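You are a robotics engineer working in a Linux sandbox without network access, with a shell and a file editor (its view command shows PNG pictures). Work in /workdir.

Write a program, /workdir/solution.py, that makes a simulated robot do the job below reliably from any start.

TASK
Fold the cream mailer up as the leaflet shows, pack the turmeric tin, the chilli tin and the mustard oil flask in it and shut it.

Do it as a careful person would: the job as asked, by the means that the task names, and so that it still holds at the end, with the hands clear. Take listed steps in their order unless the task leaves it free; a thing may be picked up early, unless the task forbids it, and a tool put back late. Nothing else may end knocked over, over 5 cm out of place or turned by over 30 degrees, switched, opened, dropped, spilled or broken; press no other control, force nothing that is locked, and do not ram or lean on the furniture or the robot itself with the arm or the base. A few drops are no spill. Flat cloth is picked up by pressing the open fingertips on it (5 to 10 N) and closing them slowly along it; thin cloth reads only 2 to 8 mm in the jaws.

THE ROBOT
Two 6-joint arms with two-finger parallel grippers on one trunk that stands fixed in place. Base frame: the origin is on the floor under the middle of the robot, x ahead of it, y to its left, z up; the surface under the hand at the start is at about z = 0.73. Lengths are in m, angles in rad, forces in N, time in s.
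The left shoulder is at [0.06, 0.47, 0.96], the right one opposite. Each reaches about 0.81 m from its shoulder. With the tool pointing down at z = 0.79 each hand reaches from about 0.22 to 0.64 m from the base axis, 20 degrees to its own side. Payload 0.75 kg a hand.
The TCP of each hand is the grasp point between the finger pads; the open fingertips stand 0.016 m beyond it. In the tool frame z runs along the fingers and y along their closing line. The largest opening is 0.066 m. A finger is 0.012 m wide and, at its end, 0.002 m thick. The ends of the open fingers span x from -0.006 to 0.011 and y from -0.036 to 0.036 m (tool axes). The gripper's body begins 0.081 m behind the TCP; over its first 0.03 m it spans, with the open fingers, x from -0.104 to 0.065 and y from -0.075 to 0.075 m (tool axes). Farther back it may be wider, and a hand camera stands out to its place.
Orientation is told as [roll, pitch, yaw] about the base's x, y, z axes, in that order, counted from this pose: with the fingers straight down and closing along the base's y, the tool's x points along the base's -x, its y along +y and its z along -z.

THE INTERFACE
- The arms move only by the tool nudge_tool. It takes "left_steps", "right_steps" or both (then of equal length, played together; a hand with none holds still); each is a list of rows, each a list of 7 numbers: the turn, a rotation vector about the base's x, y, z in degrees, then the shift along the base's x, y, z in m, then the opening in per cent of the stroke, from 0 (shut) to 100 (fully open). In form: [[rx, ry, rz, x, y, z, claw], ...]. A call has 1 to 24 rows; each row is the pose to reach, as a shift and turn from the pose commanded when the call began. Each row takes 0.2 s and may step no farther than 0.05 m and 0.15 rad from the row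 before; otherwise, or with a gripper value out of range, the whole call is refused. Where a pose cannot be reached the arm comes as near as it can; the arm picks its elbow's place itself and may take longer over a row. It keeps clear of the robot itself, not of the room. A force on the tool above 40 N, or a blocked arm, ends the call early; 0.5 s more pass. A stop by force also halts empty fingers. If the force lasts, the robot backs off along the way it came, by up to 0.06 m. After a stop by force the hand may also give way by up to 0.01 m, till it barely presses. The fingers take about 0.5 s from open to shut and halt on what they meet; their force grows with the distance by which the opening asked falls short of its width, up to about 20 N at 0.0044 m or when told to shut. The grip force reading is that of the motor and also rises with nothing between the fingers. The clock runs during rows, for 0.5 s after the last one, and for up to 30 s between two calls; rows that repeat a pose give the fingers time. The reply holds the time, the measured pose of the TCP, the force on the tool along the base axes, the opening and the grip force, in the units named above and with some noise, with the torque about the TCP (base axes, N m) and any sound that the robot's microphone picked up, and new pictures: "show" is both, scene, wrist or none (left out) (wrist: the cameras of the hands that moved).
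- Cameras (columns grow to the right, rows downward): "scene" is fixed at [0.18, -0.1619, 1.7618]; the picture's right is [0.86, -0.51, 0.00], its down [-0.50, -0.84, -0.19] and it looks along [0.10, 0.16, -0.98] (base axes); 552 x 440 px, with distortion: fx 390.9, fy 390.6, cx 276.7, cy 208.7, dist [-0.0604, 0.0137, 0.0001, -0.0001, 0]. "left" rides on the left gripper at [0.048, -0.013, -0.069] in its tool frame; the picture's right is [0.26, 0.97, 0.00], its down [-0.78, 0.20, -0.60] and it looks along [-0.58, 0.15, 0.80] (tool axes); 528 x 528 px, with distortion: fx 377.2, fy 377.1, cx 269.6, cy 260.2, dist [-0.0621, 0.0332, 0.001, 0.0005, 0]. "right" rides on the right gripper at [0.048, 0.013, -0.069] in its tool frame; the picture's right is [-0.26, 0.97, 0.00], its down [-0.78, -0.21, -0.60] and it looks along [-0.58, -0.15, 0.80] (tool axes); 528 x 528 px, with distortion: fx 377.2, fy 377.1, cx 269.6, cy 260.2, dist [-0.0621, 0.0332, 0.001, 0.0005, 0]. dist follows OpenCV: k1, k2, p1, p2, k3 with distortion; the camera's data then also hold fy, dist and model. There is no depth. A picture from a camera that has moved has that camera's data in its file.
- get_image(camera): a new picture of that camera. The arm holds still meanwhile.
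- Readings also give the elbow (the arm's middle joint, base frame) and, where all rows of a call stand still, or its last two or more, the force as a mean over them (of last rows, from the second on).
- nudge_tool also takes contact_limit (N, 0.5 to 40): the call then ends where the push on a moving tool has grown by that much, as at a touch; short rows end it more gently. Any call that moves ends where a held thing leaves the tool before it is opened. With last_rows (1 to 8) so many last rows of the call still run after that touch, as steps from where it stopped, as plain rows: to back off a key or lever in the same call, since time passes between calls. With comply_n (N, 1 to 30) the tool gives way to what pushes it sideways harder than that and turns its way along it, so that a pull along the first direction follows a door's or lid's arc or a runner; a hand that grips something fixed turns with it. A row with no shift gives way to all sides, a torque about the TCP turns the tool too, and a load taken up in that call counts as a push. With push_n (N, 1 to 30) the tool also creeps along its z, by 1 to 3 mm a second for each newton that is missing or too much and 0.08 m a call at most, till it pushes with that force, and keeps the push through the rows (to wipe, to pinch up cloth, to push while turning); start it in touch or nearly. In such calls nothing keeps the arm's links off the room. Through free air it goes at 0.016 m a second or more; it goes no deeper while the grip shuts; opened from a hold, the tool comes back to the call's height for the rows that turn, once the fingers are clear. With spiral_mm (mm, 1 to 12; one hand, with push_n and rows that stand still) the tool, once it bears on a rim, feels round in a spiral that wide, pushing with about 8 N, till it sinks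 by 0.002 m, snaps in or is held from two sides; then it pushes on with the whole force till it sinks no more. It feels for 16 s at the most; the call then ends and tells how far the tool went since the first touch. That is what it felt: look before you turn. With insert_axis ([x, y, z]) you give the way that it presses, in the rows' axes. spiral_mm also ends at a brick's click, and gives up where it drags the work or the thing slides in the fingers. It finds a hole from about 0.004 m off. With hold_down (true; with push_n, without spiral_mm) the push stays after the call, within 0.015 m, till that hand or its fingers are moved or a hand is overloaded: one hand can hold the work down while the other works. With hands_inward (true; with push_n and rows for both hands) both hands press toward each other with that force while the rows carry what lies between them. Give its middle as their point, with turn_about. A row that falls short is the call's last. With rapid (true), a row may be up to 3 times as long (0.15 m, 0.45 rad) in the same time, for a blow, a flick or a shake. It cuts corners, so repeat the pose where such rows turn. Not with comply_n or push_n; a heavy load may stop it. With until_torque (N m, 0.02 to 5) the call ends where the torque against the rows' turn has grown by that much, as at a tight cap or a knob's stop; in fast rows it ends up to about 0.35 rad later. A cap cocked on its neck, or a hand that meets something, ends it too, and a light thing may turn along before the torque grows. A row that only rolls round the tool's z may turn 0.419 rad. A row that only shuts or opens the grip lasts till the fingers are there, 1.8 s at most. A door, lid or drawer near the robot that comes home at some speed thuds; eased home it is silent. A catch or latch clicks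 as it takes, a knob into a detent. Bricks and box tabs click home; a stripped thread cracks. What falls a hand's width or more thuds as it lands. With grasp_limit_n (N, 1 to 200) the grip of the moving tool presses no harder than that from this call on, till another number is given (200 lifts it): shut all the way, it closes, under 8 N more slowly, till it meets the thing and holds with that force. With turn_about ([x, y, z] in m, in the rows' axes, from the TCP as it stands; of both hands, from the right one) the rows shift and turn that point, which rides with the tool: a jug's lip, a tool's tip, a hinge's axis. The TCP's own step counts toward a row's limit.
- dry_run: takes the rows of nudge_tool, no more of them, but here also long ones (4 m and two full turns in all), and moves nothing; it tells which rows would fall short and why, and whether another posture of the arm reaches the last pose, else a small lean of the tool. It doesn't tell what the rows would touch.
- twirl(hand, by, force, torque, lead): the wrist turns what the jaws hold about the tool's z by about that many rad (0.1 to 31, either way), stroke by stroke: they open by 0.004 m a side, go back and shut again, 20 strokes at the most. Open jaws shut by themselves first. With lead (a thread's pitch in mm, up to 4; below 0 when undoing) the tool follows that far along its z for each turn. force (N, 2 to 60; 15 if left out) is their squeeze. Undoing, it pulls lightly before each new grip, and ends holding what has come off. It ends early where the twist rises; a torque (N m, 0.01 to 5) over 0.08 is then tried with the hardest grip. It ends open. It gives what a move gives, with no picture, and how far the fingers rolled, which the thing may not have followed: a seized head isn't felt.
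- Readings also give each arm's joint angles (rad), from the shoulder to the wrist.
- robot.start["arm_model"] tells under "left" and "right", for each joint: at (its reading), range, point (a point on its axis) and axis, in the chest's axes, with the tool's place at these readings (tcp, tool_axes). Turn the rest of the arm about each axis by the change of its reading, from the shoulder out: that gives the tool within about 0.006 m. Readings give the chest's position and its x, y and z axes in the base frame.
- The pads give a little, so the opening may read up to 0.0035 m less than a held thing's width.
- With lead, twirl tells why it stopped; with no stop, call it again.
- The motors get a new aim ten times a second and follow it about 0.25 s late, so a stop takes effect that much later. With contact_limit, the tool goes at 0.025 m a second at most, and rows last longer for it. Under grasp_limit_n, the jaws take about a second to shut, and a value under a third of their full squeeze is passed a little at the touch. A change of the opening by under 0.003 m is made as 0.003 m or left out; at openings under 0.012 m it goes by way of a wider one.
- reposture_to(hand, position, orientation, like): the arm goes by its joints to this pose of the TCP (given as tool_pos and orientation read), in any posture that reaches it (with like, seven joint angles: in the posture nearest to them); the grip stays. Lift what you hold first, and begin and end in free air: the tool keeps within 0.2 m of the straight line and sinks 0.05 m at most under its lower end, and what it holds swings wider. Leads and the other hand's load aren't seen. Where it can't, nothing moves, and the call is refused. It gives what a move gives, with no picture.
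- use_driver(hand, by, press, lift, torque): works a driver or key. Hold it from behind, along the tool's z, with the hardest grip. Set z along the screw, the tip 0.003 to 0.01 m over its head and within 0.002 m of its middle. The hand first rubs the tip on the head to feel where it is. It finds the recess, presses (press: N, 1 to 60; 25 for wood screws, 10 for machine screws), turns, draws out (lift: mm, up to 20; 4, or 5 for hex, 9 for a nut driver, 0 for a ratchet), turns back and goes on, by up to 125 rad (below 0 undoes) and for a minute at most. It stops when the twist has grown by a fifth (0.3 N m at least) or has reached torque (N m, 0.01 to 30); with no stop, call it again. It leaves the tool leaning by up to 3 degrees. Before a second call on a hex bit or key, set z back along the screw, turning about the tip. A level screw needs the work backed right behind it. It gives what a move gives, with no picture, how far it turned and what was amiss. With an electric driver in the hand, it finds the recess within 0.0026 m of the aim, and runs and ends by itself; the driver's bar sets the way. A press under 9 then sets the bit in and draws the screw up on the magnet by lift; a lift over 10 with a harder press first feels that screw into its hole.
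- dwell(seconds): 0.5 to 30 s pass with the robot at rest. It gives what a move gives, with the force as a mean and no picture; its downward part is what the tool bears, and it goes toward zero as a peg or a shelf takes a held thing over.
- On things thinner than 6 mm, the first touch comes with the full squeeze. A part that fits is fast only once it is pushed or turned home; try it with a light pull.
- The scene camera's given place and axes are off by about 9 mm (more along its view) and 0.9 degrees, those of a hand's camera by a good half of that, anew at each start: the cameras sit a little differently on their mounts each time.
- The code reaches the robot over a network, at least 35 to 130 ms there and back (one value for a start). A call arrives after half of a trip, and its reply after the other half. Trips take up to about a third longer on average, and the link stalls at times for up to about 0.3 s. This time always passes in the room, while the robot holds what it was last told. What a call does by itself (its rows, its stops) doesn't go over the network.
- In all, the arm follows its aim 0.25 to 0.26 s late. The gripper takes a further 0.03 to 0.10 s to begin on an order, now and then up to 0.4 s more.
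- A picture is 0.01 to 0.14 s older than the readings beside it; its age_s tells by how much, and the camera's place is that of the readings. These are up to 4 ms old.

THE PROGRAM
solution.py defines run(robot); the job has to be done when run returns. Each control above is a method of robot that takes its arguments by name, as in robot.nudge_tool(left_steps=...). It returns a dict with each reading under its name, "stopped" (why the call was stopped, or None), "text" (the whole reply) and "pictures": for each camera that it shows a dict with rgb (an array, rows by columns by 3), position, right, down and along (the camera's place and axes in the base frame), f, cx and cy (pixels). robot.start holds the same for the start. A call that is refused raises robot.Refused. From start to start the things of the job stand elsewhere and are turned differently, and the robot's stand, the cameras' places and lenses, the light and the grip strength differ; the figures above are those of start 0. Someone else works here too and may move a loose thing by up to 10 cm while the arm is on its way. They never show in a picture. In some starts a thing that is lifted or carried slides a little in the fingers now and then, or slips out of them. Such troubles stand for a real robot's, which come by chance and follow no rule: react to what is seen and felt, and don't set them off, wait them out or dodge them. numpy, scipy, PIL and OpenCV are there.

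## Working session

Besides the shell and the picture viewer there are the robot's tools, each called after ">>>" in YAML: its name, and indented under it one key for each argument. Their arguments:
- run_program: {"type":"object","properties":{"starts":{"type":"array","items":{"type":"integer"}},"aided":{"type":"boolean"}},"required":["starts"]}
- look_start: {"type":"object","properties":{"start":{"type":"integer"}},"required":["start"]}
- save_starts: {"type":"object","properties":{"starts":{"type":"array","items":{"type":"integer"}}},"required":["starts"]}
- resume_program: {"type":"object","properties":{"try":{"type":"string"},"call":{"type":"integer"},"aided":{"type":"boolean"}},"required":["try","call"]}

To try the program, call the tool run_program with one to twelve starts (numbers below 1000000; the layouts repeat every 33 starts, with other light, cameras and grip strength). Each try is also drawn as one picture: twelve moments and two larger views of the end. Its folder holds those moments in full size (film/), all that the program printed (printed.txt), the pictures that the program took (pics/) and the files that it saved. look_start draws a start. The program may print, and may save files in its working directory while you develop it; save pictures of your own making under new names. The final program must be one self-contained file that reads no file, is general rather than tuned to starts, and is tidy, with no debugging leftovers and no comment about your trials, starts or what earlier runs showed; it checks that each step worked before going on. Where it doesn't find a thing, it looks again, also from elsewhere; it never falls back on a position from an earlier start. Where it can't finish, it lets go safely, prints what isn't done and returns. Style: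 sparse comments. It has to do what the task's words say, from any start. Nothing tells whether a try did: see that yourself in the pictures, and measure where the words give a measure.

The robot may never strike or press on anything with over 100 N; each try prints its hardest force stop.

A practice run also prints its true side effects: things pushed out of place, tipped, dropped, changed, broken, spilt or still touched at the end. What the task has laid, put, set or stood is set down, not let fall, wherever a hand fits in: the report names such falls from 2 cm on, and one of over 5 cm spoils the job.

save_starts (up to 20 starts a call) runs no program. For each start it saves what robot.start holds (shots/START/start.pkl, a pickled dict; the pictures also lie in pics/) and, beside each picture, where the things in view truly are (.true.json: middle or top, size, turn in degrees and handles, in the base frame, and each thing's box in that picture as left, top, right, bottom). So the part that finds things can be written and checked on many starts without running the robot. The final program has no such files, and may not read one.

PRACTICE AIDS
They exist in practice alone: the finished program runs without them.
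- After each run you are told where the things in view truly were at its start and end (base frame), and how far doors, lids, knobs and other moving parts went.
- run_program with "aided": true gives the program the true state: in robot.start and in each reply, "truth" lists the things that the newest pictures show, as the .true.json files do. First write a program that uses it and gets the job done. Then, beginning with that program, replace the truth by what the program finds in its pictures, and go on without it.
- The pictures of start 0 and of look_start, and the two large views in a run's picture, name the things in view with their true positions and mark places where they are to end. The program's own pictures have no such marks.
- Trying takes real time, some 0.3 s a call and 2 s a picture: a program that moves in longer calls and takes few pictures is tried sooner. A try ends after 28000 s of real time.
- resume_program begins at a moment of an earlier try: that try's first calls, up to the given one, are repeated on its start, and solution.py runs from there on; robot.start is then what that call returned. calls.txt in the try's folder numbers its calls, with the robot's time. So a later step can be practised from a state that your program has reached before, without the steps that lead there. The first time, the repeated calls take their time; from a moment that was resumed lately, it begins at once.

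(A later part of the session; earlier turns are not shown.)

```bash
cd /workdir; python3 -c "
import json,pickle,numpy as np
ALL={}
for i in range(33):
    T={}
    for c in ['scene','left','right']:
        for t in json.load(open(f'shots/{i}/pics/000_{c}.true.json'))['things']: T[t['name']]=t
    s=pickle.load(open(f'shots/{i}/start.pkl','rb'))
    m=T['cream mailer']
    c=np.array(m['centre'])
    if i>=20: print(i,m['centre'],m['yaw'],[ (T[n]['centre'][:2],T[n]['yaw']) if n in T else None for n in ['turmeric tin','chilli tin','mustard oil flask']])
    for n,t in T.items():
        d={}
        for k in ['centre','pivot','top']:
            if k in t: d[k]=np.round(np.array(t[k])-c,3).tolist()
        if 'handles' in t: d['h']=np.round(np.array(t['handles'])-c,3).tolist()
        for k in ['size','axis','yaw']:
            if k in t: d[k]=t[k]
        ALL.setdefault(n,d)
    p=s['pictures']['scene']
    print('   cam',p['position'],p['along'],p['f'],p['rgb'].shape, s['left_tool_pos'],s['right_tool_pos'])
for n,d in ALL.items(): print(n,d)
"
```

```text
   cam [ 0.18   -0.1619  1.7618] [ 0.0973  0.1634 -0.9817] 390.9 (440, 552, 3) [0.3224, 0.1462, 1.0158] [0.3327, -0.1213, 1.0232]
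   cam [ 0.2055 -0.1457  1.7774] [ 0.2008  0.1483 -0.9684] 464.7 (440, 552, 3) [0.3141, 0.1644, 1.0555] [0.3213, -0.1492, 1.0316]
   cam [ 0.1151 -0.1141  1.6937] [ 0.3429 -0.0068 -0.9394] 546.2 (440, 552, 3) [0.2801, 0.0758, 1.0617] [0.4373, -0.2321, 0.9773]
   cam [0.1925 0.0729 1.6902] [ 0.1325 -0.1306 -0.9825] 411.3 (440, 552, 3) [0.393, 0.1436, 0.9764] [0.4261, -0.2978, 1.0214]
   cam [ 0.1    -0.1598  1.714 ] [ 0.1965  0.1443 -0.9698] 446.2 (440, 552, 3) [0.3269, 0.1369, 1.0266] [0.3702, -0.1942, 1.0099]
   cam [ 0.18   -0.2444  1.823 ] [ 0.2234  0.2005 -0.9539] 437.0 (440, 552, 3) [0.3515, 0.0433, 1.0106] [0.4443, -0.3707, 0.9843]
   cam [ 0.2268 -0.1886  1.7088] [ 0.232   0.2619 -0.9368] 507.6 (440, 552, 3) [0.2722, 0.1016, 1.0723] [0.3385, -0.1037, 1.0017]
   cam [ 0.2987 -0.0818  1.7766] [ 0.1377  0.0264 -0.9901] 457.8 (440, 552, 3) [0.2652, 0.1182, 1.0781] [0.273, -0.0978, 1.0595]
   cam [ 0.1578 -0.1275  1.7225] [ 0.2071  0.076  -0.9754] 441.3 (440, 552, 3) [0.3369, 0.109, 1.0293] [0.4298, -0.2963, 1.0123]
   cam [0.0682 0.1466 1.7255] [ 0.2269 -0.1845 -0.9563] 387.5 (440, 552, 3) [0.3998, 0.2891, 1.0259] [0.3389, -0.1001, 1.0234]
   cam [0.1067 0.1901 1.703 ] [ 0.2224 -0.1888 -0.9565] 375.6 (440, 552, 3) [0.3728, 0.1898, 1.0106] [0.3351, -0.1143, 0.9844]
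   cam [-1.1670e-01 -6.0000e-04  2.0902e+00] [ 0.3368 -0.0391 -0.9408] 573.1 (440, 552, 3) [0.3243, 0.1432, 1.0529] [0.3275, -0.1343, 1.0544]
   cam [ 0.2219 -0.1007  1.6753] [ 0.1915  0.1387 -0.9716] 437.6 (440, 552, 3) [0.3105, 0.1714, 1.07] [0.3347, -0.1153, 1.0202]
   cam [-0.0095 -0.0034  2.0589] [ 0.2777 -0.0976 -0.9557] 573.1 (440, 552, 3) [0.3491, 0.0596, 0.9876] [0.3658, -0.2026, 0.9978]
   cam [ 0.0057 -0.0178  2.0484] [ 0.3247 -0.0743 -0.9429] 573.1 (440, 552, 3) [0.3421, 0.0917, 0.9938] [0.3046, -0.1812, 1.0767]
   cam [-0.0514  1.1341  1.9569] [ 0.2526 -0.6897 -0.6786] 573.1 (440, 552, 3) [0.3354, 0.1149, 1.0471] [0.2735, -0.0964, 1.0606]
   cam [ 0.0987 -0.0104  1.6944] [ 0.3173  0.0046 -0.9483] 498.9 (440, 552, 3) [0.3217, 0.1486, 1.0538] [0.3725, -0.1899, 1.0165]
   cam [ 0.1203 -0.1858  1.6981] [ 0.3079  0.0988 -0.9463] 457.9 (440, 552, 3) [0.3345, 0.1177, 1.0045] [0.4272, -0.2843, 1.0242]
   cam [ 0.208  -0.2167  1.6996] [ 0.1219  0.2    -0.9722] 414.3 (440, 552, 3) [0.3144, 0.1647, 1.0537] [0.3237, -0.1443, 1.0237]
   cam [ 0.0187 -0.0239  1.7304] [ 0.3388 -0.0617 -0.9389] 488.9 (440, 552, 3) [0.3753, 0.1841, 0.9877] [0.3276, -0.1337, 1.045]
20 [0.398, -0.02, 0.743] -90.0 [([0.398, 0.351], 139.0), ([0.577, 0.271], -25.0), ([0.456, -0.32], 46.0)]
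   cam [ 0.2549 -0.0462  1.8136] [ 0.0928  0.0961 -0.991 ] 421.5 (440, 552, 3) [0.4036, 0.2239, 1.0053] [0.326, -0.1375, 1.0215]
21 [0.348, -0.12, 0.743] -90.0 [([0.395, 0.227], -161.0), ([0.472, 0.128], 18.0), ([0.46, -0.362], 57.0)]
   cam [ 0.2341 -0.2104  1.7364] [ 0.1082  0.1757 -0.9785] 421.6 (440, 552, 3) [0.3482, 0.0602, 0.9866] [0.3493, -0.2309, 1.0702]
22 [0.248, -0.02, 0.743] -90.0 [([0.279, 0.313], -20.0), ([0.448, 0.179], 90.0), ([0.357, -0.21], -162.0)]
   cam [0.1178 0.0488 1.7124] [ 0.1751  0.0388 -0.9838] 438.2 (440, 552, 3) [0.4188, 0.267, 0.9968] [0.3349, -0.1153, 1.0096]
23 [0.348, -0.02, 0.743] -90.0 [([0.367, 0.297], -112.0), ([0.498, 0.328], 38.0), ([0.481, -0.376], 80.0)]
   cam [ 0.2454 -0.0428  1.7785] [ 0.1331  0.0055 -0.9911] 456.6 (440, 552, 3) [0.3171, 0.1587, 1.031] [0.3282, -0.133, 1.0023]
24 [0.398, -0.02, 0.743] -90.0 [([0.389, 0.236], -136.0), ([0.54, 0.188], -14.0), ([0.464, -0.353], 121.0)]
   cam [ 0.2298 -0.2335  1.7312] [ 0.1655  0.2653 -0.9499] 518.0 (440, 552, 3) [0.3246, 0.1419, 1.0011] [0.403, -0.2123, 0.987]
25 [0.348, -0.02, 0.743] -90.0 [([0.336, 0.342], 175.0), ([0.527, 0.176], -114.0), ([0.332, -0.258], 46.0)]
   cam [0.0765 0.0639 1.7616] [ 0.3198  0.0103 -0.9474] 475.8 (440, 552, 3) [0.3203, 0.1521, 1.0377] [0.2824, -0.0659, 1.0439]
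26 [0.348, -0.07, 0.743] -90.0 [([0.356, 0.309], -3.0), ([0.56, 0.258], 52.0), ([0.345, -0.383], 79.0)]
   cam [ 0.2191 -0.0287  1.801 ] [ 0.1437 -0.0107 -0.9896] 458.5 (440, 552, 3) [0.3179, 0.1568, 1.0629] [0.333, -0.1203, 0.9808]
27 [0.348, -0.02, 0.743] -90.0 [([0.393, 0.322], -62.0), ([0.507, 0.146], -103.0), ([0.46, -0.275], -24.0)]
   cam [ 0.1801 -0.0652  1.7102] [ 0.1885  0.1102 -0.9759] 450.1 (440, 552, 3) [0.3252, 0.141, 0.998] [0.3352, -0.1145, 1.0081]
28 [0.348, -0.07, 0.743] -90.0 [([0.299, 0.2], 178.0), ([0.465, 0.185], -154.0), ([0.32, -0.296], 10.0)]
   cam [ 0.1147 -0.2744  1.7115] [ 0.1898  0.2504 -0.9494] 439.2 (440, 552, 3) [0.2797, 0.0775, 1.059] [0.3961, -0.2216, 0.9947]
29 [0.298, -0.07, 0.743] -90.0 [([0.281, 0.173], 113.0), ([0.421, 0.242], 43.0), ([0.417, -0.298], -99.0)]
   cam [0.0243 0.1157 1.6771] [ 0.2946 -0.1858 -0.9374] 414.4 (440, 552, 3) [0.3346, 0.1181, 1.0442] [0.3617, -0.2093, 1.0617]
30 [0.348, -0.02, 0.743] -90.0 [([0.368, 0.302], -3.0), ([0.535, 0.209], 108.0), ([0.394, -0.36], -34.0)]
   cam [ 0.018  -0.1982  2.0888] [ 0.2933  0.1651 -0.9417] 573.1 (440, 552, 3) [0.3576, 0.2164, 1.0086] [0.3399, -0.0973, 0.9794]
31 [0.351, -0.048, 0.743] -90.0 [([0.339, 0.274], 44.0), ([0.475, 0.281], 11.0), ([0.496, -0.344], -1.0)]
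   cam [0.2073 0.0426 1.7522] [ 0.1469 -0.0087 -0.9891] 426.7 (440, 552, 3) [0.3183, 0.155, 1.0209] [0.263, -0.1233, 1.0787]
32 [0.398, -0.02, 0.743] -90.0 [([0.435, 0.328], -13.0), ([0.57, 0.148], 173.0), ([0.459, -0.332], -117.0)]
   cam [ 0.2105 -0.2049  1.7551] [ 0.156   0.2297 -0.9607] 427.6 (440, 552, 3) [0.3695, 0.1965, 0.9959] [0.3965, -0.1319, 0.9724]
cream mailer {'centre': [0.0, 0.0, 0.0], 'size': [0.181, 0.102, 0.002], 'yaw': -90.0}
turmeric tin {'centre': [-0.011, 0.299, 0.012], 'size': [0.041, 0.041, 0.026], 'yaw': 24.0}
cream mailer inside {'top': [0.004, 0.0, 0.001], 'size': [0.142, 0.076], 'yaw': -90.0}
chilli tin {'centre': [0.12, 0.303, 0.012], 'size': [0.041, 0.041, 0.026], 'yaw': 62.0}
mustard oil flask {'centre': [0.034, -0.323, 0.009], 'size': [0.066, 0.034, 0.021], 'yaw': 34.0}
cream mailer left inner wall {'centre': [0.0, 0.173, 0.0], 'pivot': [0.0, 0.148, 0.0], 'h': [[0.0, 0.191, 0.0]], 'axis': [1.0, 0.0, 0.0]}
cream mailer left wall top {'centre': [0.0, 0.145, 0.0], 'pivot': [0.0, 0.143, 0.0], 'axis': [1.0, 0.0, 0.0]}
cream mailer left outer wall {'centre': [0.0, 0.117, 0.0], 'pivot': [0.0, 0.091, 0.0], 'axis': [1.0, 0.0, 0.0]}
cream mailer right outer wall {'centre': [0.0, -0.117, 0.0], 'pivot': [0.0, -0.091, 0.0], 'axis': [-1.0, 0.0, 0.0]}
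cream mailer left front ear {'centre': [-0.075, 0.11, 0.0], 'pivot': [-0.077, 0.088, 0.0], 'h': [[-0.071, 0.127, 0.0]], 'axis': [1.0, 0.0, 0.0]}
cream mailer right wall top {'centre': [0.0, -0.145, 0.0], 'pivot': [0.0, -0.143, 0.0], 'axis': [-1.0, 0.0, 0.0]}
cream mailer right front ear {'centre': [-0.075, -0.11, 0.0], 'pivot': [-0.078, -0.088, 0.0], 'h': [[-0.072, -0.127, 0.0]], 'axis': [-1.0, 0.0, 0.0]}
cream mailer right inner wall {'centre': [0.0, -0.173, 0.0], 'pivot': [0.0, -0.148, 0.0], 'h': [[0.0, -0.191, 0.0]], 'axis': [-1.0, 0.0, 0.0]}
cream mailer right back ear {'centre': [0.075, -0.11, 0.0], 'pivot': [0.077, -0.088, 0.0], 'h': [[0.071, -0.127, 0.0]], 'axis': [-1.0, 0.0, 0.0]}
cream mailer left back ear {'centre': [0.075, 0.11, 0.0], 'pivot': [0.078, 0.088, 0.0], 'h': [[0.072, 0.127, 0.0]], 'axis': [1.0, 0.0, 0.0]}
cream mailer front wall {'centre': [-0.077, 0.0, 0.0], 'pivot': [-0.051, 0.0, 0.0], 'axis': [0.0, 1.0, 0.0]}
cream mailer back wall {'centre': [0.077, 0.0, 0.0], 'pivot': [0.051, 0.0, 0.0], 'axis': [0.0, -1.0, 0.0]}
cream mailer right lid wing {'centre': [0.154, -0.102, 0.0], 'pivot': [0.152, -0.082, 0.0], 'h': [[0.165, -0.118, 0.0]], 'axis': [-1.0, 0.0, 0.0]}
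blue styling board {'centre': [0.065, 0.0, -0.007], 'size': [0.78, 0.38, 0.012], 'yaw': -90.0}
cream mailer lid {'centre': [0.153, 0.0, 0.0], 'pivot': [0.103, 0.0, 0.0], 'axis': [0.0, -1.0, 0.0]}
cream mailer tuck flap {'centre': [0.226, 0.0, 0.0], 'pivot': [0.203, 0.0, 0.0], 'h': [[0.241, 0.0, 0.0]], 'axis': [0.0, -1.0, 0.0]}
cream mailer left lid wing {'centre': [0.154, 0.102, 0.0], 'pivot': [0.152, 0.083, 0.0], 'h': [[0.165, 0.119, 0.0]], 'axis': [1.0, 0.0, 0.0]}
```

```bash
mkdir -p /workdir/dev && cd /workdir && cat > dev/base0.py <<'EOF'
import numpy as np, cv2, pickle, time, os
from scipy.spatial.transform import Rotation as Rot
R0 = np.diag([-1., 1., -1.])
def rpy(r=0, p=0, y=0):
    return Rot.from_euler('xyz', [r, p, y], degrees=True).as_matrix() @ R0
def read_pose(r, h):
    return np.array(r[h + '_tool_pos'], float), Rot.from_euler('xyz', r[h + '_orientation']).as_matrix() @ R0
class Bot:
    def __init__(s, robot):
        s.robot = robot; s.r = robot.start
        s.cmd = {h: read_pose(s.r, h) for h in ('left', 'right')}
        s.claw = {h: min(100, s.r[h + '_finger_gap'] / 0.066 * 100) for h in ('left', 'right')}
        s.log = []
    def go(s, left=None, right=None, step=0.03, show=None, **kw):
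        T = {h: t for h, t in (('left', left), ('right', right)) if t is not None}
        n = 1
        for h, (p, R, c) in T.items():
            p0, Ra = s.cmd[h]
            n = max(n, int(np.ceil(np.linalg.norm(np.array(p) - p0) / step)), int(np.ceil(Rot.from_matrix(R @ Ra.T).magnitude() / 0.12)))
        start = dict(s.cmd)
        k = 0
        while k < n:
            m = min(24, n - k); args = {}; new = {}
            for h, (p, R, c) in T.items():
                p0, Ra = start[h]; rv = Rot.from_matrix(R @ Ra.T).as_rotvec(); rows = []
                for i in range(k + 1, k + m + 1):
                    pi = p0 + (np.array(p) - p0) * i / n; Ri = Rot.from_rotvec(rv * i / n).as_matrix() @ Ra
                    rows.append([*np.degrees(Rot.from_matrix(Ri @ s.cmd[h][1].T).as_rotvec()), *(pi - s.cmd[h][0]), c])
                args[h + '_steps'] = [[float(v) for v in r] for r in rows]; new[h] = (pi, Ri); s.claw[h] = c
            k += m
            if show and k >= n: args['show'] = show
            s.r = s.robot.nudge_tool(**args, **kw)
            s.cmd.update(new)
            s.log.append(s.r)
            if s.r['stopped']:
                print('STOP', s.r['stopped']); break
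        return s.r
EOF
cat dev/base0.py > solution.py; cat >> solution.py <<'EOF'
def run(robot):
    print(os.getcwd(), os.listdir('.'), [a for a in dir(robot) if not a.startswith('_')])
    b = Bot(robot)
    r = b.go(left=([0.30, 0.35, 0.98], rpy(), 100), right=([0.30, -0.38, 0.98], rpy(), 100), show='both')
    print(r['text']); print(r.keys())
    r = b.go(right=([0.50, -0.08, 0.98], rpy(0, -15, 0), 100), show='both')
    print(r['text'])
    r = b.go(right=([0.58, -0.10, 0.95], rpy(0, -15, 0), 100), show='wrist')
    r = b.go(right=([0.58, 0.04, 0.95], rpy(0, -15, 0), 100), show='wrist')
    r = b.go(right=([0.55, -0.10, 0.88], rpy(0, -15, 0), 100), show='wrist')
    r = b.go(right=([0.55, 0.04, 0.88], rpy(0, -15, 0), 100), show='wrist')
    r = b.go(right=([0.38, -0.04, 0.98], rpy(0, 25, 0), 100), show='wrist')
    r = b.go(right=([0.30, -0.10, 0.82], rpy(0, 0, 0), 100), show='wrist')
    r = b.go(right=([0.30, -0.10, 0.82], rpy(0, 0, 0), 0), show='wrist')
    r = b.go(right=([0.30, -0.10, 0.82], rpy(0, 0, 0), 0), show='wrist')
    print(r['text'])
    r = b.go(left=([0.30, 0.10, 0.83], rpy(-35, 0, 0) @ Rot.from_euler('z', 90, degrees=True).as_matrix(), 100), show='both')
    print(r['text'])
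    r = robot.get_image(camera='left'); print(r.keys(), r['text'])
    pickle.dump(b.log, open('log.pkl', 'wb'))
EOF
```

```text
(no output)
```

>>> run_program:
  starts: [0]
  aided: true

```text
start 0: the program ran to its end; ended at 21 s after 12 calls; force stops 0; side effects: none; picture: runs/003_start0/film.png
truly, at the start (base frame, m): cream mailer middle [0.348, -0.02, 0.743], turned -90.0 degrees; turmeric tin middle [0.337, 0.279, 0.755], turned 24.0 degrees; cream mailer inside top [0.352, -0.02, 0.744], turned -90.0 degrees; chilli tin middle [0.468, 0.283, 0.755], turned 62.0 degrees; mustard oil flask middle [0.382, -0.343, 0.752], turned 34.0 degrees; cream mailer left inner wall middle [0.348, 0.153, 0.743], turned to -0.0 degrees (shut 90.0, open 0.0); cream mailer left wall top middle [0.348, 0.125, 0.743], turned to -0.0 degrees (shut 90.0, open 0.0); cream mailer left outer wall middle [0.348, 0.097, 0.743], turned to 0.0 degrees (shut 90.0, open 0.0); cream mailer right outer wall middle [0.348, -0.137, 0.743], turned to 0.0 degrees (shut 90.0, open 0.0); cream mailer left front ear middle [0.273, 0.09, 0.743], turned to -0.0 degrees (shut 90.0, open 0.0); cream mailer right wall top middle [0.348, -0.165, 0.743], turned to -0.0 degrees (shut 90.0, open 0.0); cream mailer right front ear middle [0.273, -0.13, 0.743], turned to -0.0 degrees (shut 90.0, open 0.0); cream mailer right inner wall middle [0.348, -0.193, 0.743], turned to -0.0 degrees (shut 90.0, open 0.0); cream mailer right back ear middle [0.423, -0.13, 0.743], turned to 0.0 degrees (shut 90.0, open 0.0); cream mailer left back ear middle [0.423, 0.09, 0.743], turned to 0.0 degrees (shut 90.0, open 0.0); cream mailer front wall middle [0.271, -0.02, 0.743], turned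 to 0.0 degrees (shut 90.0, open 0.0)
truly, at the end (base frame, m): cream mailer middle [0.348, -0.02, 0.743], turned -90.0 degrees; cream mailer inside top [0.352, -0.02, 0.744], turned -90.0 degrees; chilli tin middle [0.468, 0.283, 0.755], turned 62.0 degrees; mustard oil flask middle [0.382, -0.343, 0.752], turned 34.0 degrees; cream mailer left front ear middle [0.273, 0.09, 0.743], turned to -0.0 degrees (shut 90.0, open 0.0); cream mailer left outer wall middle [0.348, 0.097, 0.743], turned to 0.0 degrees (shut 90.0, open 0.0); cream mailer left wall top middle [0.348, 0.125, 0.743], turned to -0.0 degrees (shut 90.0, open 0.0); cream mailer left inner wall middle [0.348, 0.153, 0.743], turned to -0.0 degrees (shut 90.0, open 0.0); cream mailer right inner wall middle [0.348, -0.193, 0.743], turned to -0.0 degrees (shut 90.0, open 0.0); cream mailer right front ear middle [0.273, -0.13, 0.743], turned to -0.0 degrees (shut 90.0, open 0.0); cream mailer right wall top middle [0.348, -0.165, 0.743], turned to -0.0 degrees (shut 90.0, open 0.0); cream mailer left back ear middle [0.423, 0.09, 0.743], turned to 0.0 degrees (shut 90.0, open 0.0); cream mailer right outer wall middle [0.348, -0.137, 0.743], turned to 0.0 degrees (shut 90.0, open 0.0); cream mailer front wall middle [0.271, -0.02, 0.743], turned to 0.0 degrees (shut 90.0, open 0.0); blue styling board middle [0.413, -0.02, 0.736], turned -90.0 degrees; cream mailer back wall middle [0.425, -0.02, 0.743], turned to -0.0 degrees (shut 90.0, open 0.0)
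truly, parts that move: cream mailer left inner wall turns from 90 (shut) to 0 (open) degrees: -0 at the start, -0 to -0 on the way, -0 at the end; cream mailer left wall top turns from 90 (shut) to 0 (open) degrees: -0 at the start, -0 to -0 on the way, -0 at the end; cream mailer left outer wall turns from 90 (shut) to 0 (open) degrees: 0 at the start, 0 to 0 on the way, 0 at the end; cream mailer right outer wall turns from 90 (shut) to 0 (open) degrees: 0 at the start, 0 to 0 on the way, 0 at the end; cream mailer left front ear turns from 90 (shut) to 0 (open) degrees: -0 at the start, -0 to -0 on the way, -0 at the end; cream mailer right wall top turns from 90 (shut) to 0 (open) degrees: -0 at the start, -0 to -0 on the way, -0 at the end; cream mailer right front ear turns from 90 (shut) to 0 (open) degrees: -0 at the start, -0 to -0 on the way, -0 at the end; cream mailer right inner wall turns from 90 (shut) to 0 (open) degrees: -0 at the start, -0 to -0 on the way, -0 at the end
f", 'chest position', 'chest axes', 'truth', 'pictures'])
t: 5.5
left_tool_pos: [0.2995, 0.3506, 0.9816]
left_orientation: [0.0, 0.016, 0.0]
left_force: [3.0, -3.4, 0.7]
left_ft_torque: [0.07, 0.06, -0.02]
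left_finger_gap: 0.066
left_grip_force: 0.2
left_joint angles: [0.457, -0.253, 0.0, 2.108, 0.007, 1.3, 0.456]
left_elbow: [0.0441, 0.4779, 1.2649]
right_tool_pos: [0.4993, -0.0831, 0.9804]
right_orientation: [0.005, -0.258, 0.002]
right_force: [-5.7, -5.3, -1.8]
right_ft_torque: [0.05, -0.04, 0.05]
right_finger_gap: 0.066
right_grip_force: 0.0
right_joint angles: [0.782, 0.761, 0.0, 0.684, -0.178, 1.51, 0.773]
right_elbow: [0.2373, -0.2938, 1.1359]
right joints allow a turn about the tool's z of: [2.269, -3.84]
chest position: [-0.0001, -0.0, 0.96]
chest axes: [[1.0, 0.0, 0.0], [0.0, 1.0, 0.0], [0.0, 0.0, 1.0]]
t: 16.9
left_tool_pos: [0.2989, 0.351, 0.9814]
left_orientation: [-0.001, 0.014, 0.002]
left_force: [1.7, -0.6, -0.8]
left_mean force: [1.88, -1.32, -0.18]
left_ft_torque: [0.05, 0.03, 0.01]
left_finger_gap: 0.066
left_grip_force: 0.1
left_joint angles: [0.456, -0.257, 0.0, 2.112, 0.009, 1.299, 0.456]
left_elbow: [0.0431, 0.4778, 1.2649]
right_tool_pos: [0.2616, -0.2339, 0.8308]
right_orientation: [-0.002, 0.007, -0.002]
right_force: [3.0, 1.8, -0.8]
right_mean force: [2.18, 2.43, -1.47]
right_ft_torque: [-0.1, 0.05, -0.03]
right_finger_gap: 0.0
right_grip_force: 14.3
right_joint angles: [0.86, 0.154, 0.0, 2.225, 0.007, 0.77, 0.857]
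right_elbow: [0.128, -0.391, 1.2469]
right joints allow a turn about the tool's z of: [2.094, -3.84]
chest position: [-0.0001, -0.0, 0.96]
chest axes: [[1.0, 0.0, 0.0], [0.0, 1.0, 0.0], [0.0, 0.0, 1.0]]
t: 20.3
left_tool_pos: [0.2993, 0.1059, 0.8335]
left_orientation: [-0.021, -0.609, -1.564]
left_force: [-2.8, 3.1, 0.9]
left_ft_torque: [0.05, -0.15, 0.06]
left_finger_gap: 0.066
left_grip_force: 0.1
left_joint angles: [0.799, 0.328, 0.0, 2.105, 1.054, 0.49, -1.672]
left_elbow: [0.166, 0.36, 1.225]
right_tool_pos: [0.2614, -0.234, 0.8309]
right_orientation: [-0.002, 0.007, 0.0]
right_force: [2.3, 2.0, -2.5]
right_ft_torque: [-0.03, 0.08, -0.02]
right_finger_gap: 0.0
right_grip_force: 13.7
right_joint angles: [0.86, 0.152, 0.0, 2.227, 0.007, 0.77, 0.857]
right_elbow: [0.1279, -0.391, 1.2479]
left joints allow a turn about the tool's z of: [1.396, -4.712]
chest position: [-0.0001, -0.0, 0.96]
chest axes: [[1.0, 0.0, 0.0], [0.0, 1.0, 0.0], [0.0, 0.0, 1.0]]
dict_keys(['stopped', 'text', 'taken', 'truth', 'pictures']) taken
```

```bash
cd /workdir; ls runs/003_start0 runs/003_start0/*/; cat runs/003_start0/calls.txt | cut -c1-300; head -c 3000 runs/003_start0/printed.txt; python3 -c "
import pickle
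L=pickle.load(open('runs/003_start0/log.pkl','rb'))
for r in L: print(r['t'],r['right_tool_pos'],r['right_orientation'],[l for l in r['text'].split('\n') if not l.startswith(('left','right_','chest','t:'))])
"
```

```text
runs/003_start0:
calls.txt
film
film.png
log.pkl
pics
printed.txt
solution.py

runs/003_start0/film/:
00_0s.png
01_2s.png
02_2s.png
03_6s.png
04_6s.png
05_11s.png
06_11s.png
07_16s.png
08_16s.png
09_20s.png
10_20s.png
11_21s.png

runs/003_start0/pics/:
000_left.json
000_left.png
000_right.json
000_right.png
000_scene.json
000_scene.png
001_left.json
001_left.png
001_right.json
001_right.png
001_scene.json
001_scene.png
002_right.json
002_right.png
002_scene.json
002_scene.png
003_right.json
003_right.png
004_right.json
004_right.png
005_right.json
005_right.png
006_right.json
006_right.png
008_right.json
008_right.png
009_right.json
009_right.png
010_right.json
010_right.png
012_right.json
012_right.png
013_left.json
013_left.png
013_scene.json
013_scene.png
014_left.json
014_left.png
1 2.4 s nudge_tool
2 5.5 s nudge_tool
3 6.6 s nudge_tool
4 7.4 s nudge_tool
5 9.4 s nudge_tool
6 10.9 s nudge_tool
7 13.1 s nudge_tool
8 15.0 s nudge_tool
9 16.2 s nudge_tool
10 16.9 s nudge_tool
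11 20.3 s nudge_tool
12 20.5 s get_image
/workdir/runs/003_start0 ['.link', 'solution.py', 'printed.txt', 'pics'] ['Refused', 'start']
t: 2.4
left_tool_pos: [0.2997, 0.3487, 0.9817]
left_orientation: [0.0, 0.014, -0.002]
left_force: [3.7, -2.2, -0.1]
left_ft_torque: [0.1, 0.05, -0.02]
left_finger_gap: 0.066
left_grip_force: 0.2
left_joint angles: [0.463, -0.251, 0.0, 2.105, 0.007, 1.302, 0.459]
left_elbow: [0.045, 0.477, 1.2651]
right_tool_pos: [0.3014, -0.379, 0.9835]
right_orientation: [0.003, 0.009, 0.002]
right_force: [4.2, 1.1, 0.0]
right_ft_torque: [-0.07, 0.06, -0.01]
right_finger_gap: 0.066
right_grip_force: 0.1
right_joint angles: [0.356, -0.293, 0.0, 2.138, 0.007, 1.304, 0.353]
right_elbow: [0.032, -0.4798, 1.2641]
left joints allow a turn about the tool's z of: [3.491, -2.618]
right joints allow a turn about the tool's z of: [2.618, -3.316]
chest position: [-0.0001, -0.0, 0.96]
chest axes: [[1.0, 0.0, 0.0], [0.0, 1.0, 0.0], [0.0, 0.0, 1.0]]
dict_keys(['stopped', 'text', 't', 'left_tool_pos', 'left_orientation', 'left_force', 'left_ft_torque', 'left_finger_gap', 'left_grip_force', 'left_joint angles', 'left_elbow', 'right_tool_pos', 'right_orientation', 'right_force', 'right_ft_torque', 'right_finger_gap', 'right_grip_force', 'right_joint angles', 'right_elbow', "left joints allow a turn about the tool's z of", "right joints allow a turn about the tool's z of", 'chest position', 'chest axes', 'truth', 'pictures'])
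t: 5.5
left_tool_pos: [0.2995, 0.3506, 0.9816]
left_orientation: [0.0, 0.016, 0.0]
left_force: [3.0, -3.4, 0.7]
left_ft_torque: [0.07, 0.06, -0.02]
left_finger_gap: 0.066
left_grip_force: 0.2
left_joint angles: [0.457, -0.253, 0.0, 2.108, 0.007, 1.3, 0.456]
left_elbow: [0.0441, 0.4779, 1.2649]
right_tool_pos: [0.4993, -0.0831, 0.9804]
right_orientation: [0.005, -0.258, 0.002]
right_force: [-5.7, -5.3, -1.8]
right_ft_torque: [0.05, -0.04, 0.05]
right_finger_gap: 0.066
right_grip_force: 0.0
right_joint angles: [0.782, 0.761, 0.0, 0.684, -0.178, 1.51, 0.773]
right_elbow: [0.2373, -0.2938, 1.1359]
right joints allow a turn about the tool's z of: [2.269, -3.84]
chest position: [-0.0001, -0.0, 0.96]
chest axes: [[1.0, 0.0, 0.0], [0.0, 1.0, 0.0], [0.0, 0.0, 1.0]]
t: 16.9
left_tool_pos: [0.2989, 0.351, 0.9814]
left_orientation: [-0.001, 0.014, 0.002]
left_force: [1.7, -0.6, -0.8]
left_mean force: [1.88, -1.32, -0.18]
left_ft_torque: [0.05, 0.03, 0.01]
left_finger_gap: 0.066
left_grip_force: 0.1
left_joint angles: [0.456, -0.257, 0.0, 2.112, 0.009, 1.299, 0.456]
left_elbow: [0.0431, 0.4778, 1.2649]
right_tool_pos: [0.2616, -0.2339, 0.8308]
right_orientation: [-0.002, 0.007, -0.002]
right_force: [3.0, 1.8, -0.8]
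right_mean force: [2.18, 2.43, -1.47]
right_ft_torque: [-0.1, 0.05, -0.03]
right_finger_gap: 0.0
right_grip_force: 14.3
right_joint angles: [0.86, 0.154, 0.0, 2.225, 0.007, 0.77, 0.857]
right_elbow: [0.128, -0.391, 1.2469]
right joints allow a turn about the tool's z of: [2.094, -3.84]
chest position: [-0.0001, -0.0, 0.96]
chest axes: [[1.0, 0.0, 0.0], [0.0, 1.0, 0.0],2.4 [0.3014, -0.379, 0.9835] [0.003, 0.009, 0.002] ["right joints allow a turn about the tool's z of: [2.618, -3.316]"]
5.5 [0.4993, -0.0831, 0.9804] [0.005, -0.258, 0.002] ["right joints allow a turn about the tool's z of: [2.269, -3.84]"]
6.6 [0.5441, -0.092, 0.9621] [0.005, -0.262, 0.004] ['right hand out of reach, approached as far as the arm can: row 2 (row 2: the arm is stretched; short by 0.009 m and 0.0 rad)', "right joints allow a turn about the tool's z of: [2.269, -3.665]"]
7.4 [0.5442, -0.0918, 0.9623] [0.007, -0.262, 0.003] ['right hand out of reach, approached as far as the arm can: row 1 (row 1: the arm is stretched; short by 0.026 m and 0.0 rad)', "right joints allow a turn about the tool's z of: [2.269, -3.665]"]
9.4 [0.5108, -0.231, 0.8769] [-0.009, -0.232, 0.007] ["right joints allow a turn about the tool's z of: [2.443, -3.665]"]
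10.9 [0.512, -0.0939, 0.8927] [0.007, -0.258, 0.005] ["right joints allow a turn about the tool's z of: [2.269, -3.84]"]
13.1 [0.3463, -0.1681, 0.9823] [-0.012, 0.445, -0.008] ["right joints allow a turn about the tool's z of: [2.269, -3.665]"]
15.0 [0.2627, -0.2337, 0.8312] [-0.005, 0.014, -0.002] ["right joints allow a turn about the tool's z of: [2.094, -3.84]"]
16.2 [0.2617, -0.2339, 0.8308] [-0.002, 0.007, -0.002] ["right joints allow a turn about the tool's z of: [2.094, -3.84]"]
16.9 [0.2616, -0.2339, 0.8308] [-0.002, 0.007, -0.002] ["right joints allow a turn about the tool's z of: [2.094, -3.84]"]
20.3 [0.2614, -0.234, 0.8309] [-0.002, 0.007, 0.0] []
```

View /workdir/runs/003_start0/film.png

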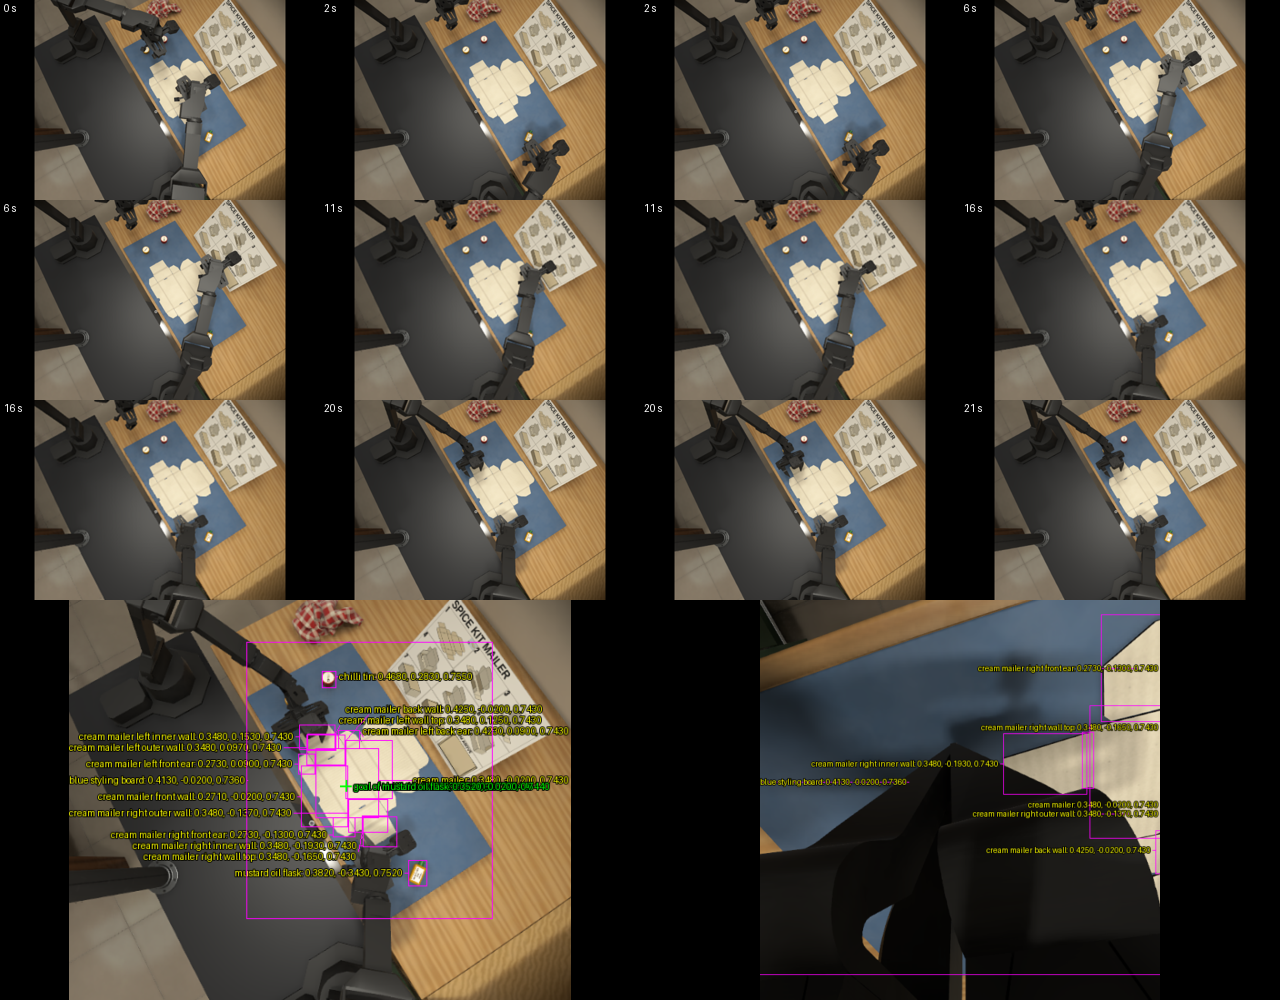

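```bash
cd /workdir; cat > dev/mont.py <<'EOF'
import sys, numpy as np
from PIL import Image, ImageDraw
# usage: mont.py cols scale files...   (suffix :r rotates 180)
cols=int(sys.argv[1]); sc=float(sys.argv[2]); ims=[]
for f in sys.argv[3:]:
    rot=f.endswith(':r'); f=f[:-2] if rot else f
    im=Image.open(f).convert('RGB')
    if rot: im=im.rotate(180)
    im=im.resize((int(im.width*sc),int(im.height*sc)),Image.LANCZOS)
    ImageDraw.Draw(im).text((3,3),f.split('/')[-1],fill=(255,255,0)); ims.append(im)
w=max(i.width for i in ims); h=max(i.height for i in ims)
M=Image.new('RGB',(w*cols,h*((len(ims)+cols-1)//cols)))
for k,im in enumerate(ims): M.paste(im,(k%cols*w,k//cols*h))
M.save('/tmp/a.png')
EOF
P=runs/003_start0/pics; python3 dev/mont.py 2 1.5 $P/002_right.png:r $P/003_right.png:r $P/005_right.png:r $P/006_right.png:r
```

```text
(no output)
```

View /tmp/a.png

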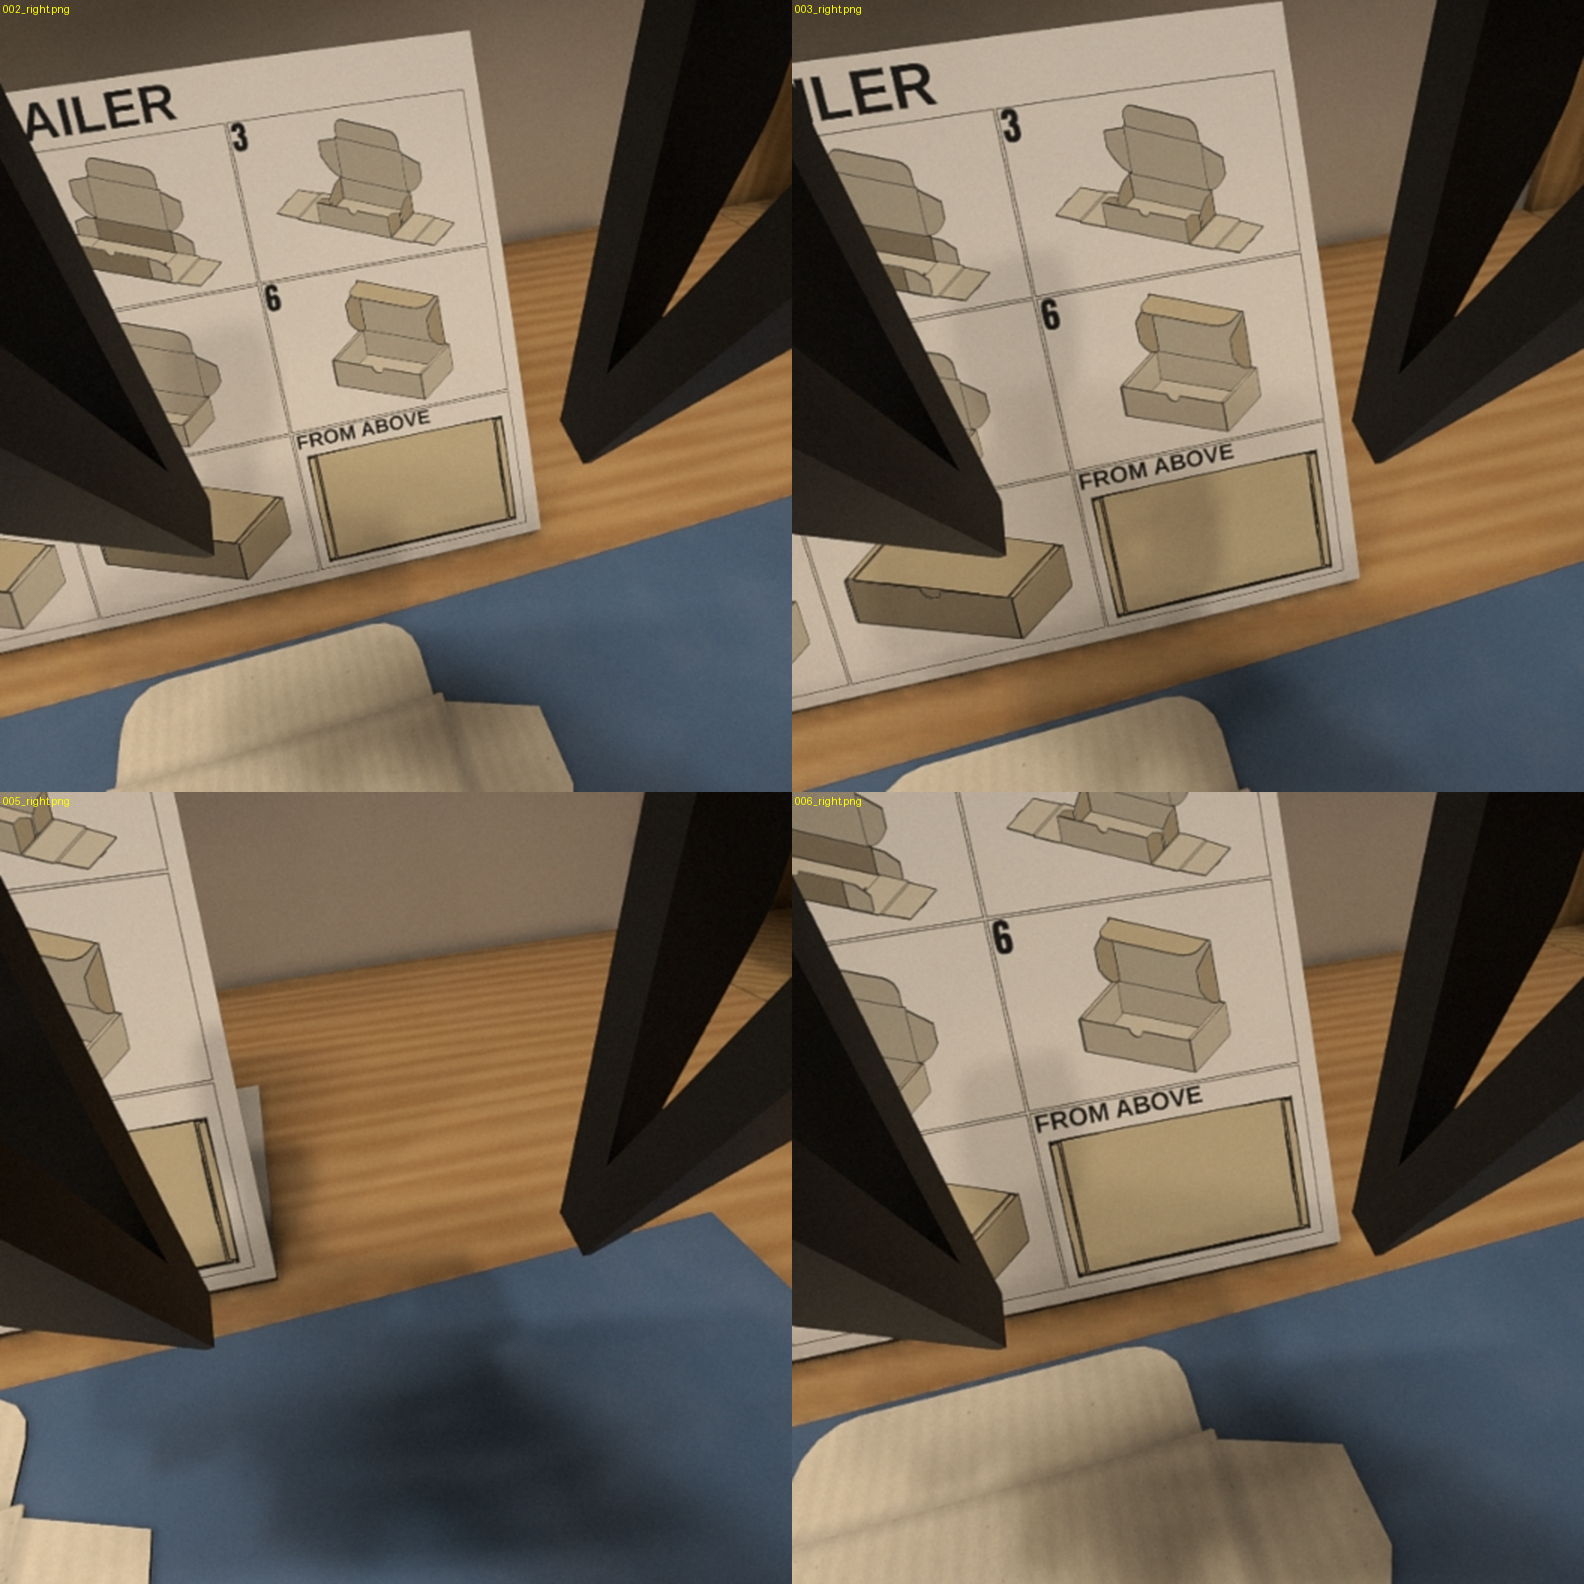

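```bash
cd /workdir; P=runs/003_start0/pics; python3 dev/mont.py 2 1.5 $P/008_right.png:r $P/009_right.png:r $P/012_right.png:r $P/013_left.png:r; cp /tmp/a.png /tmp/b.png; python3 dev/mont.py 3 1 shots/{2,3,5,10,22,13}/pics/000_left.png:r
```

```text
(no output)
```

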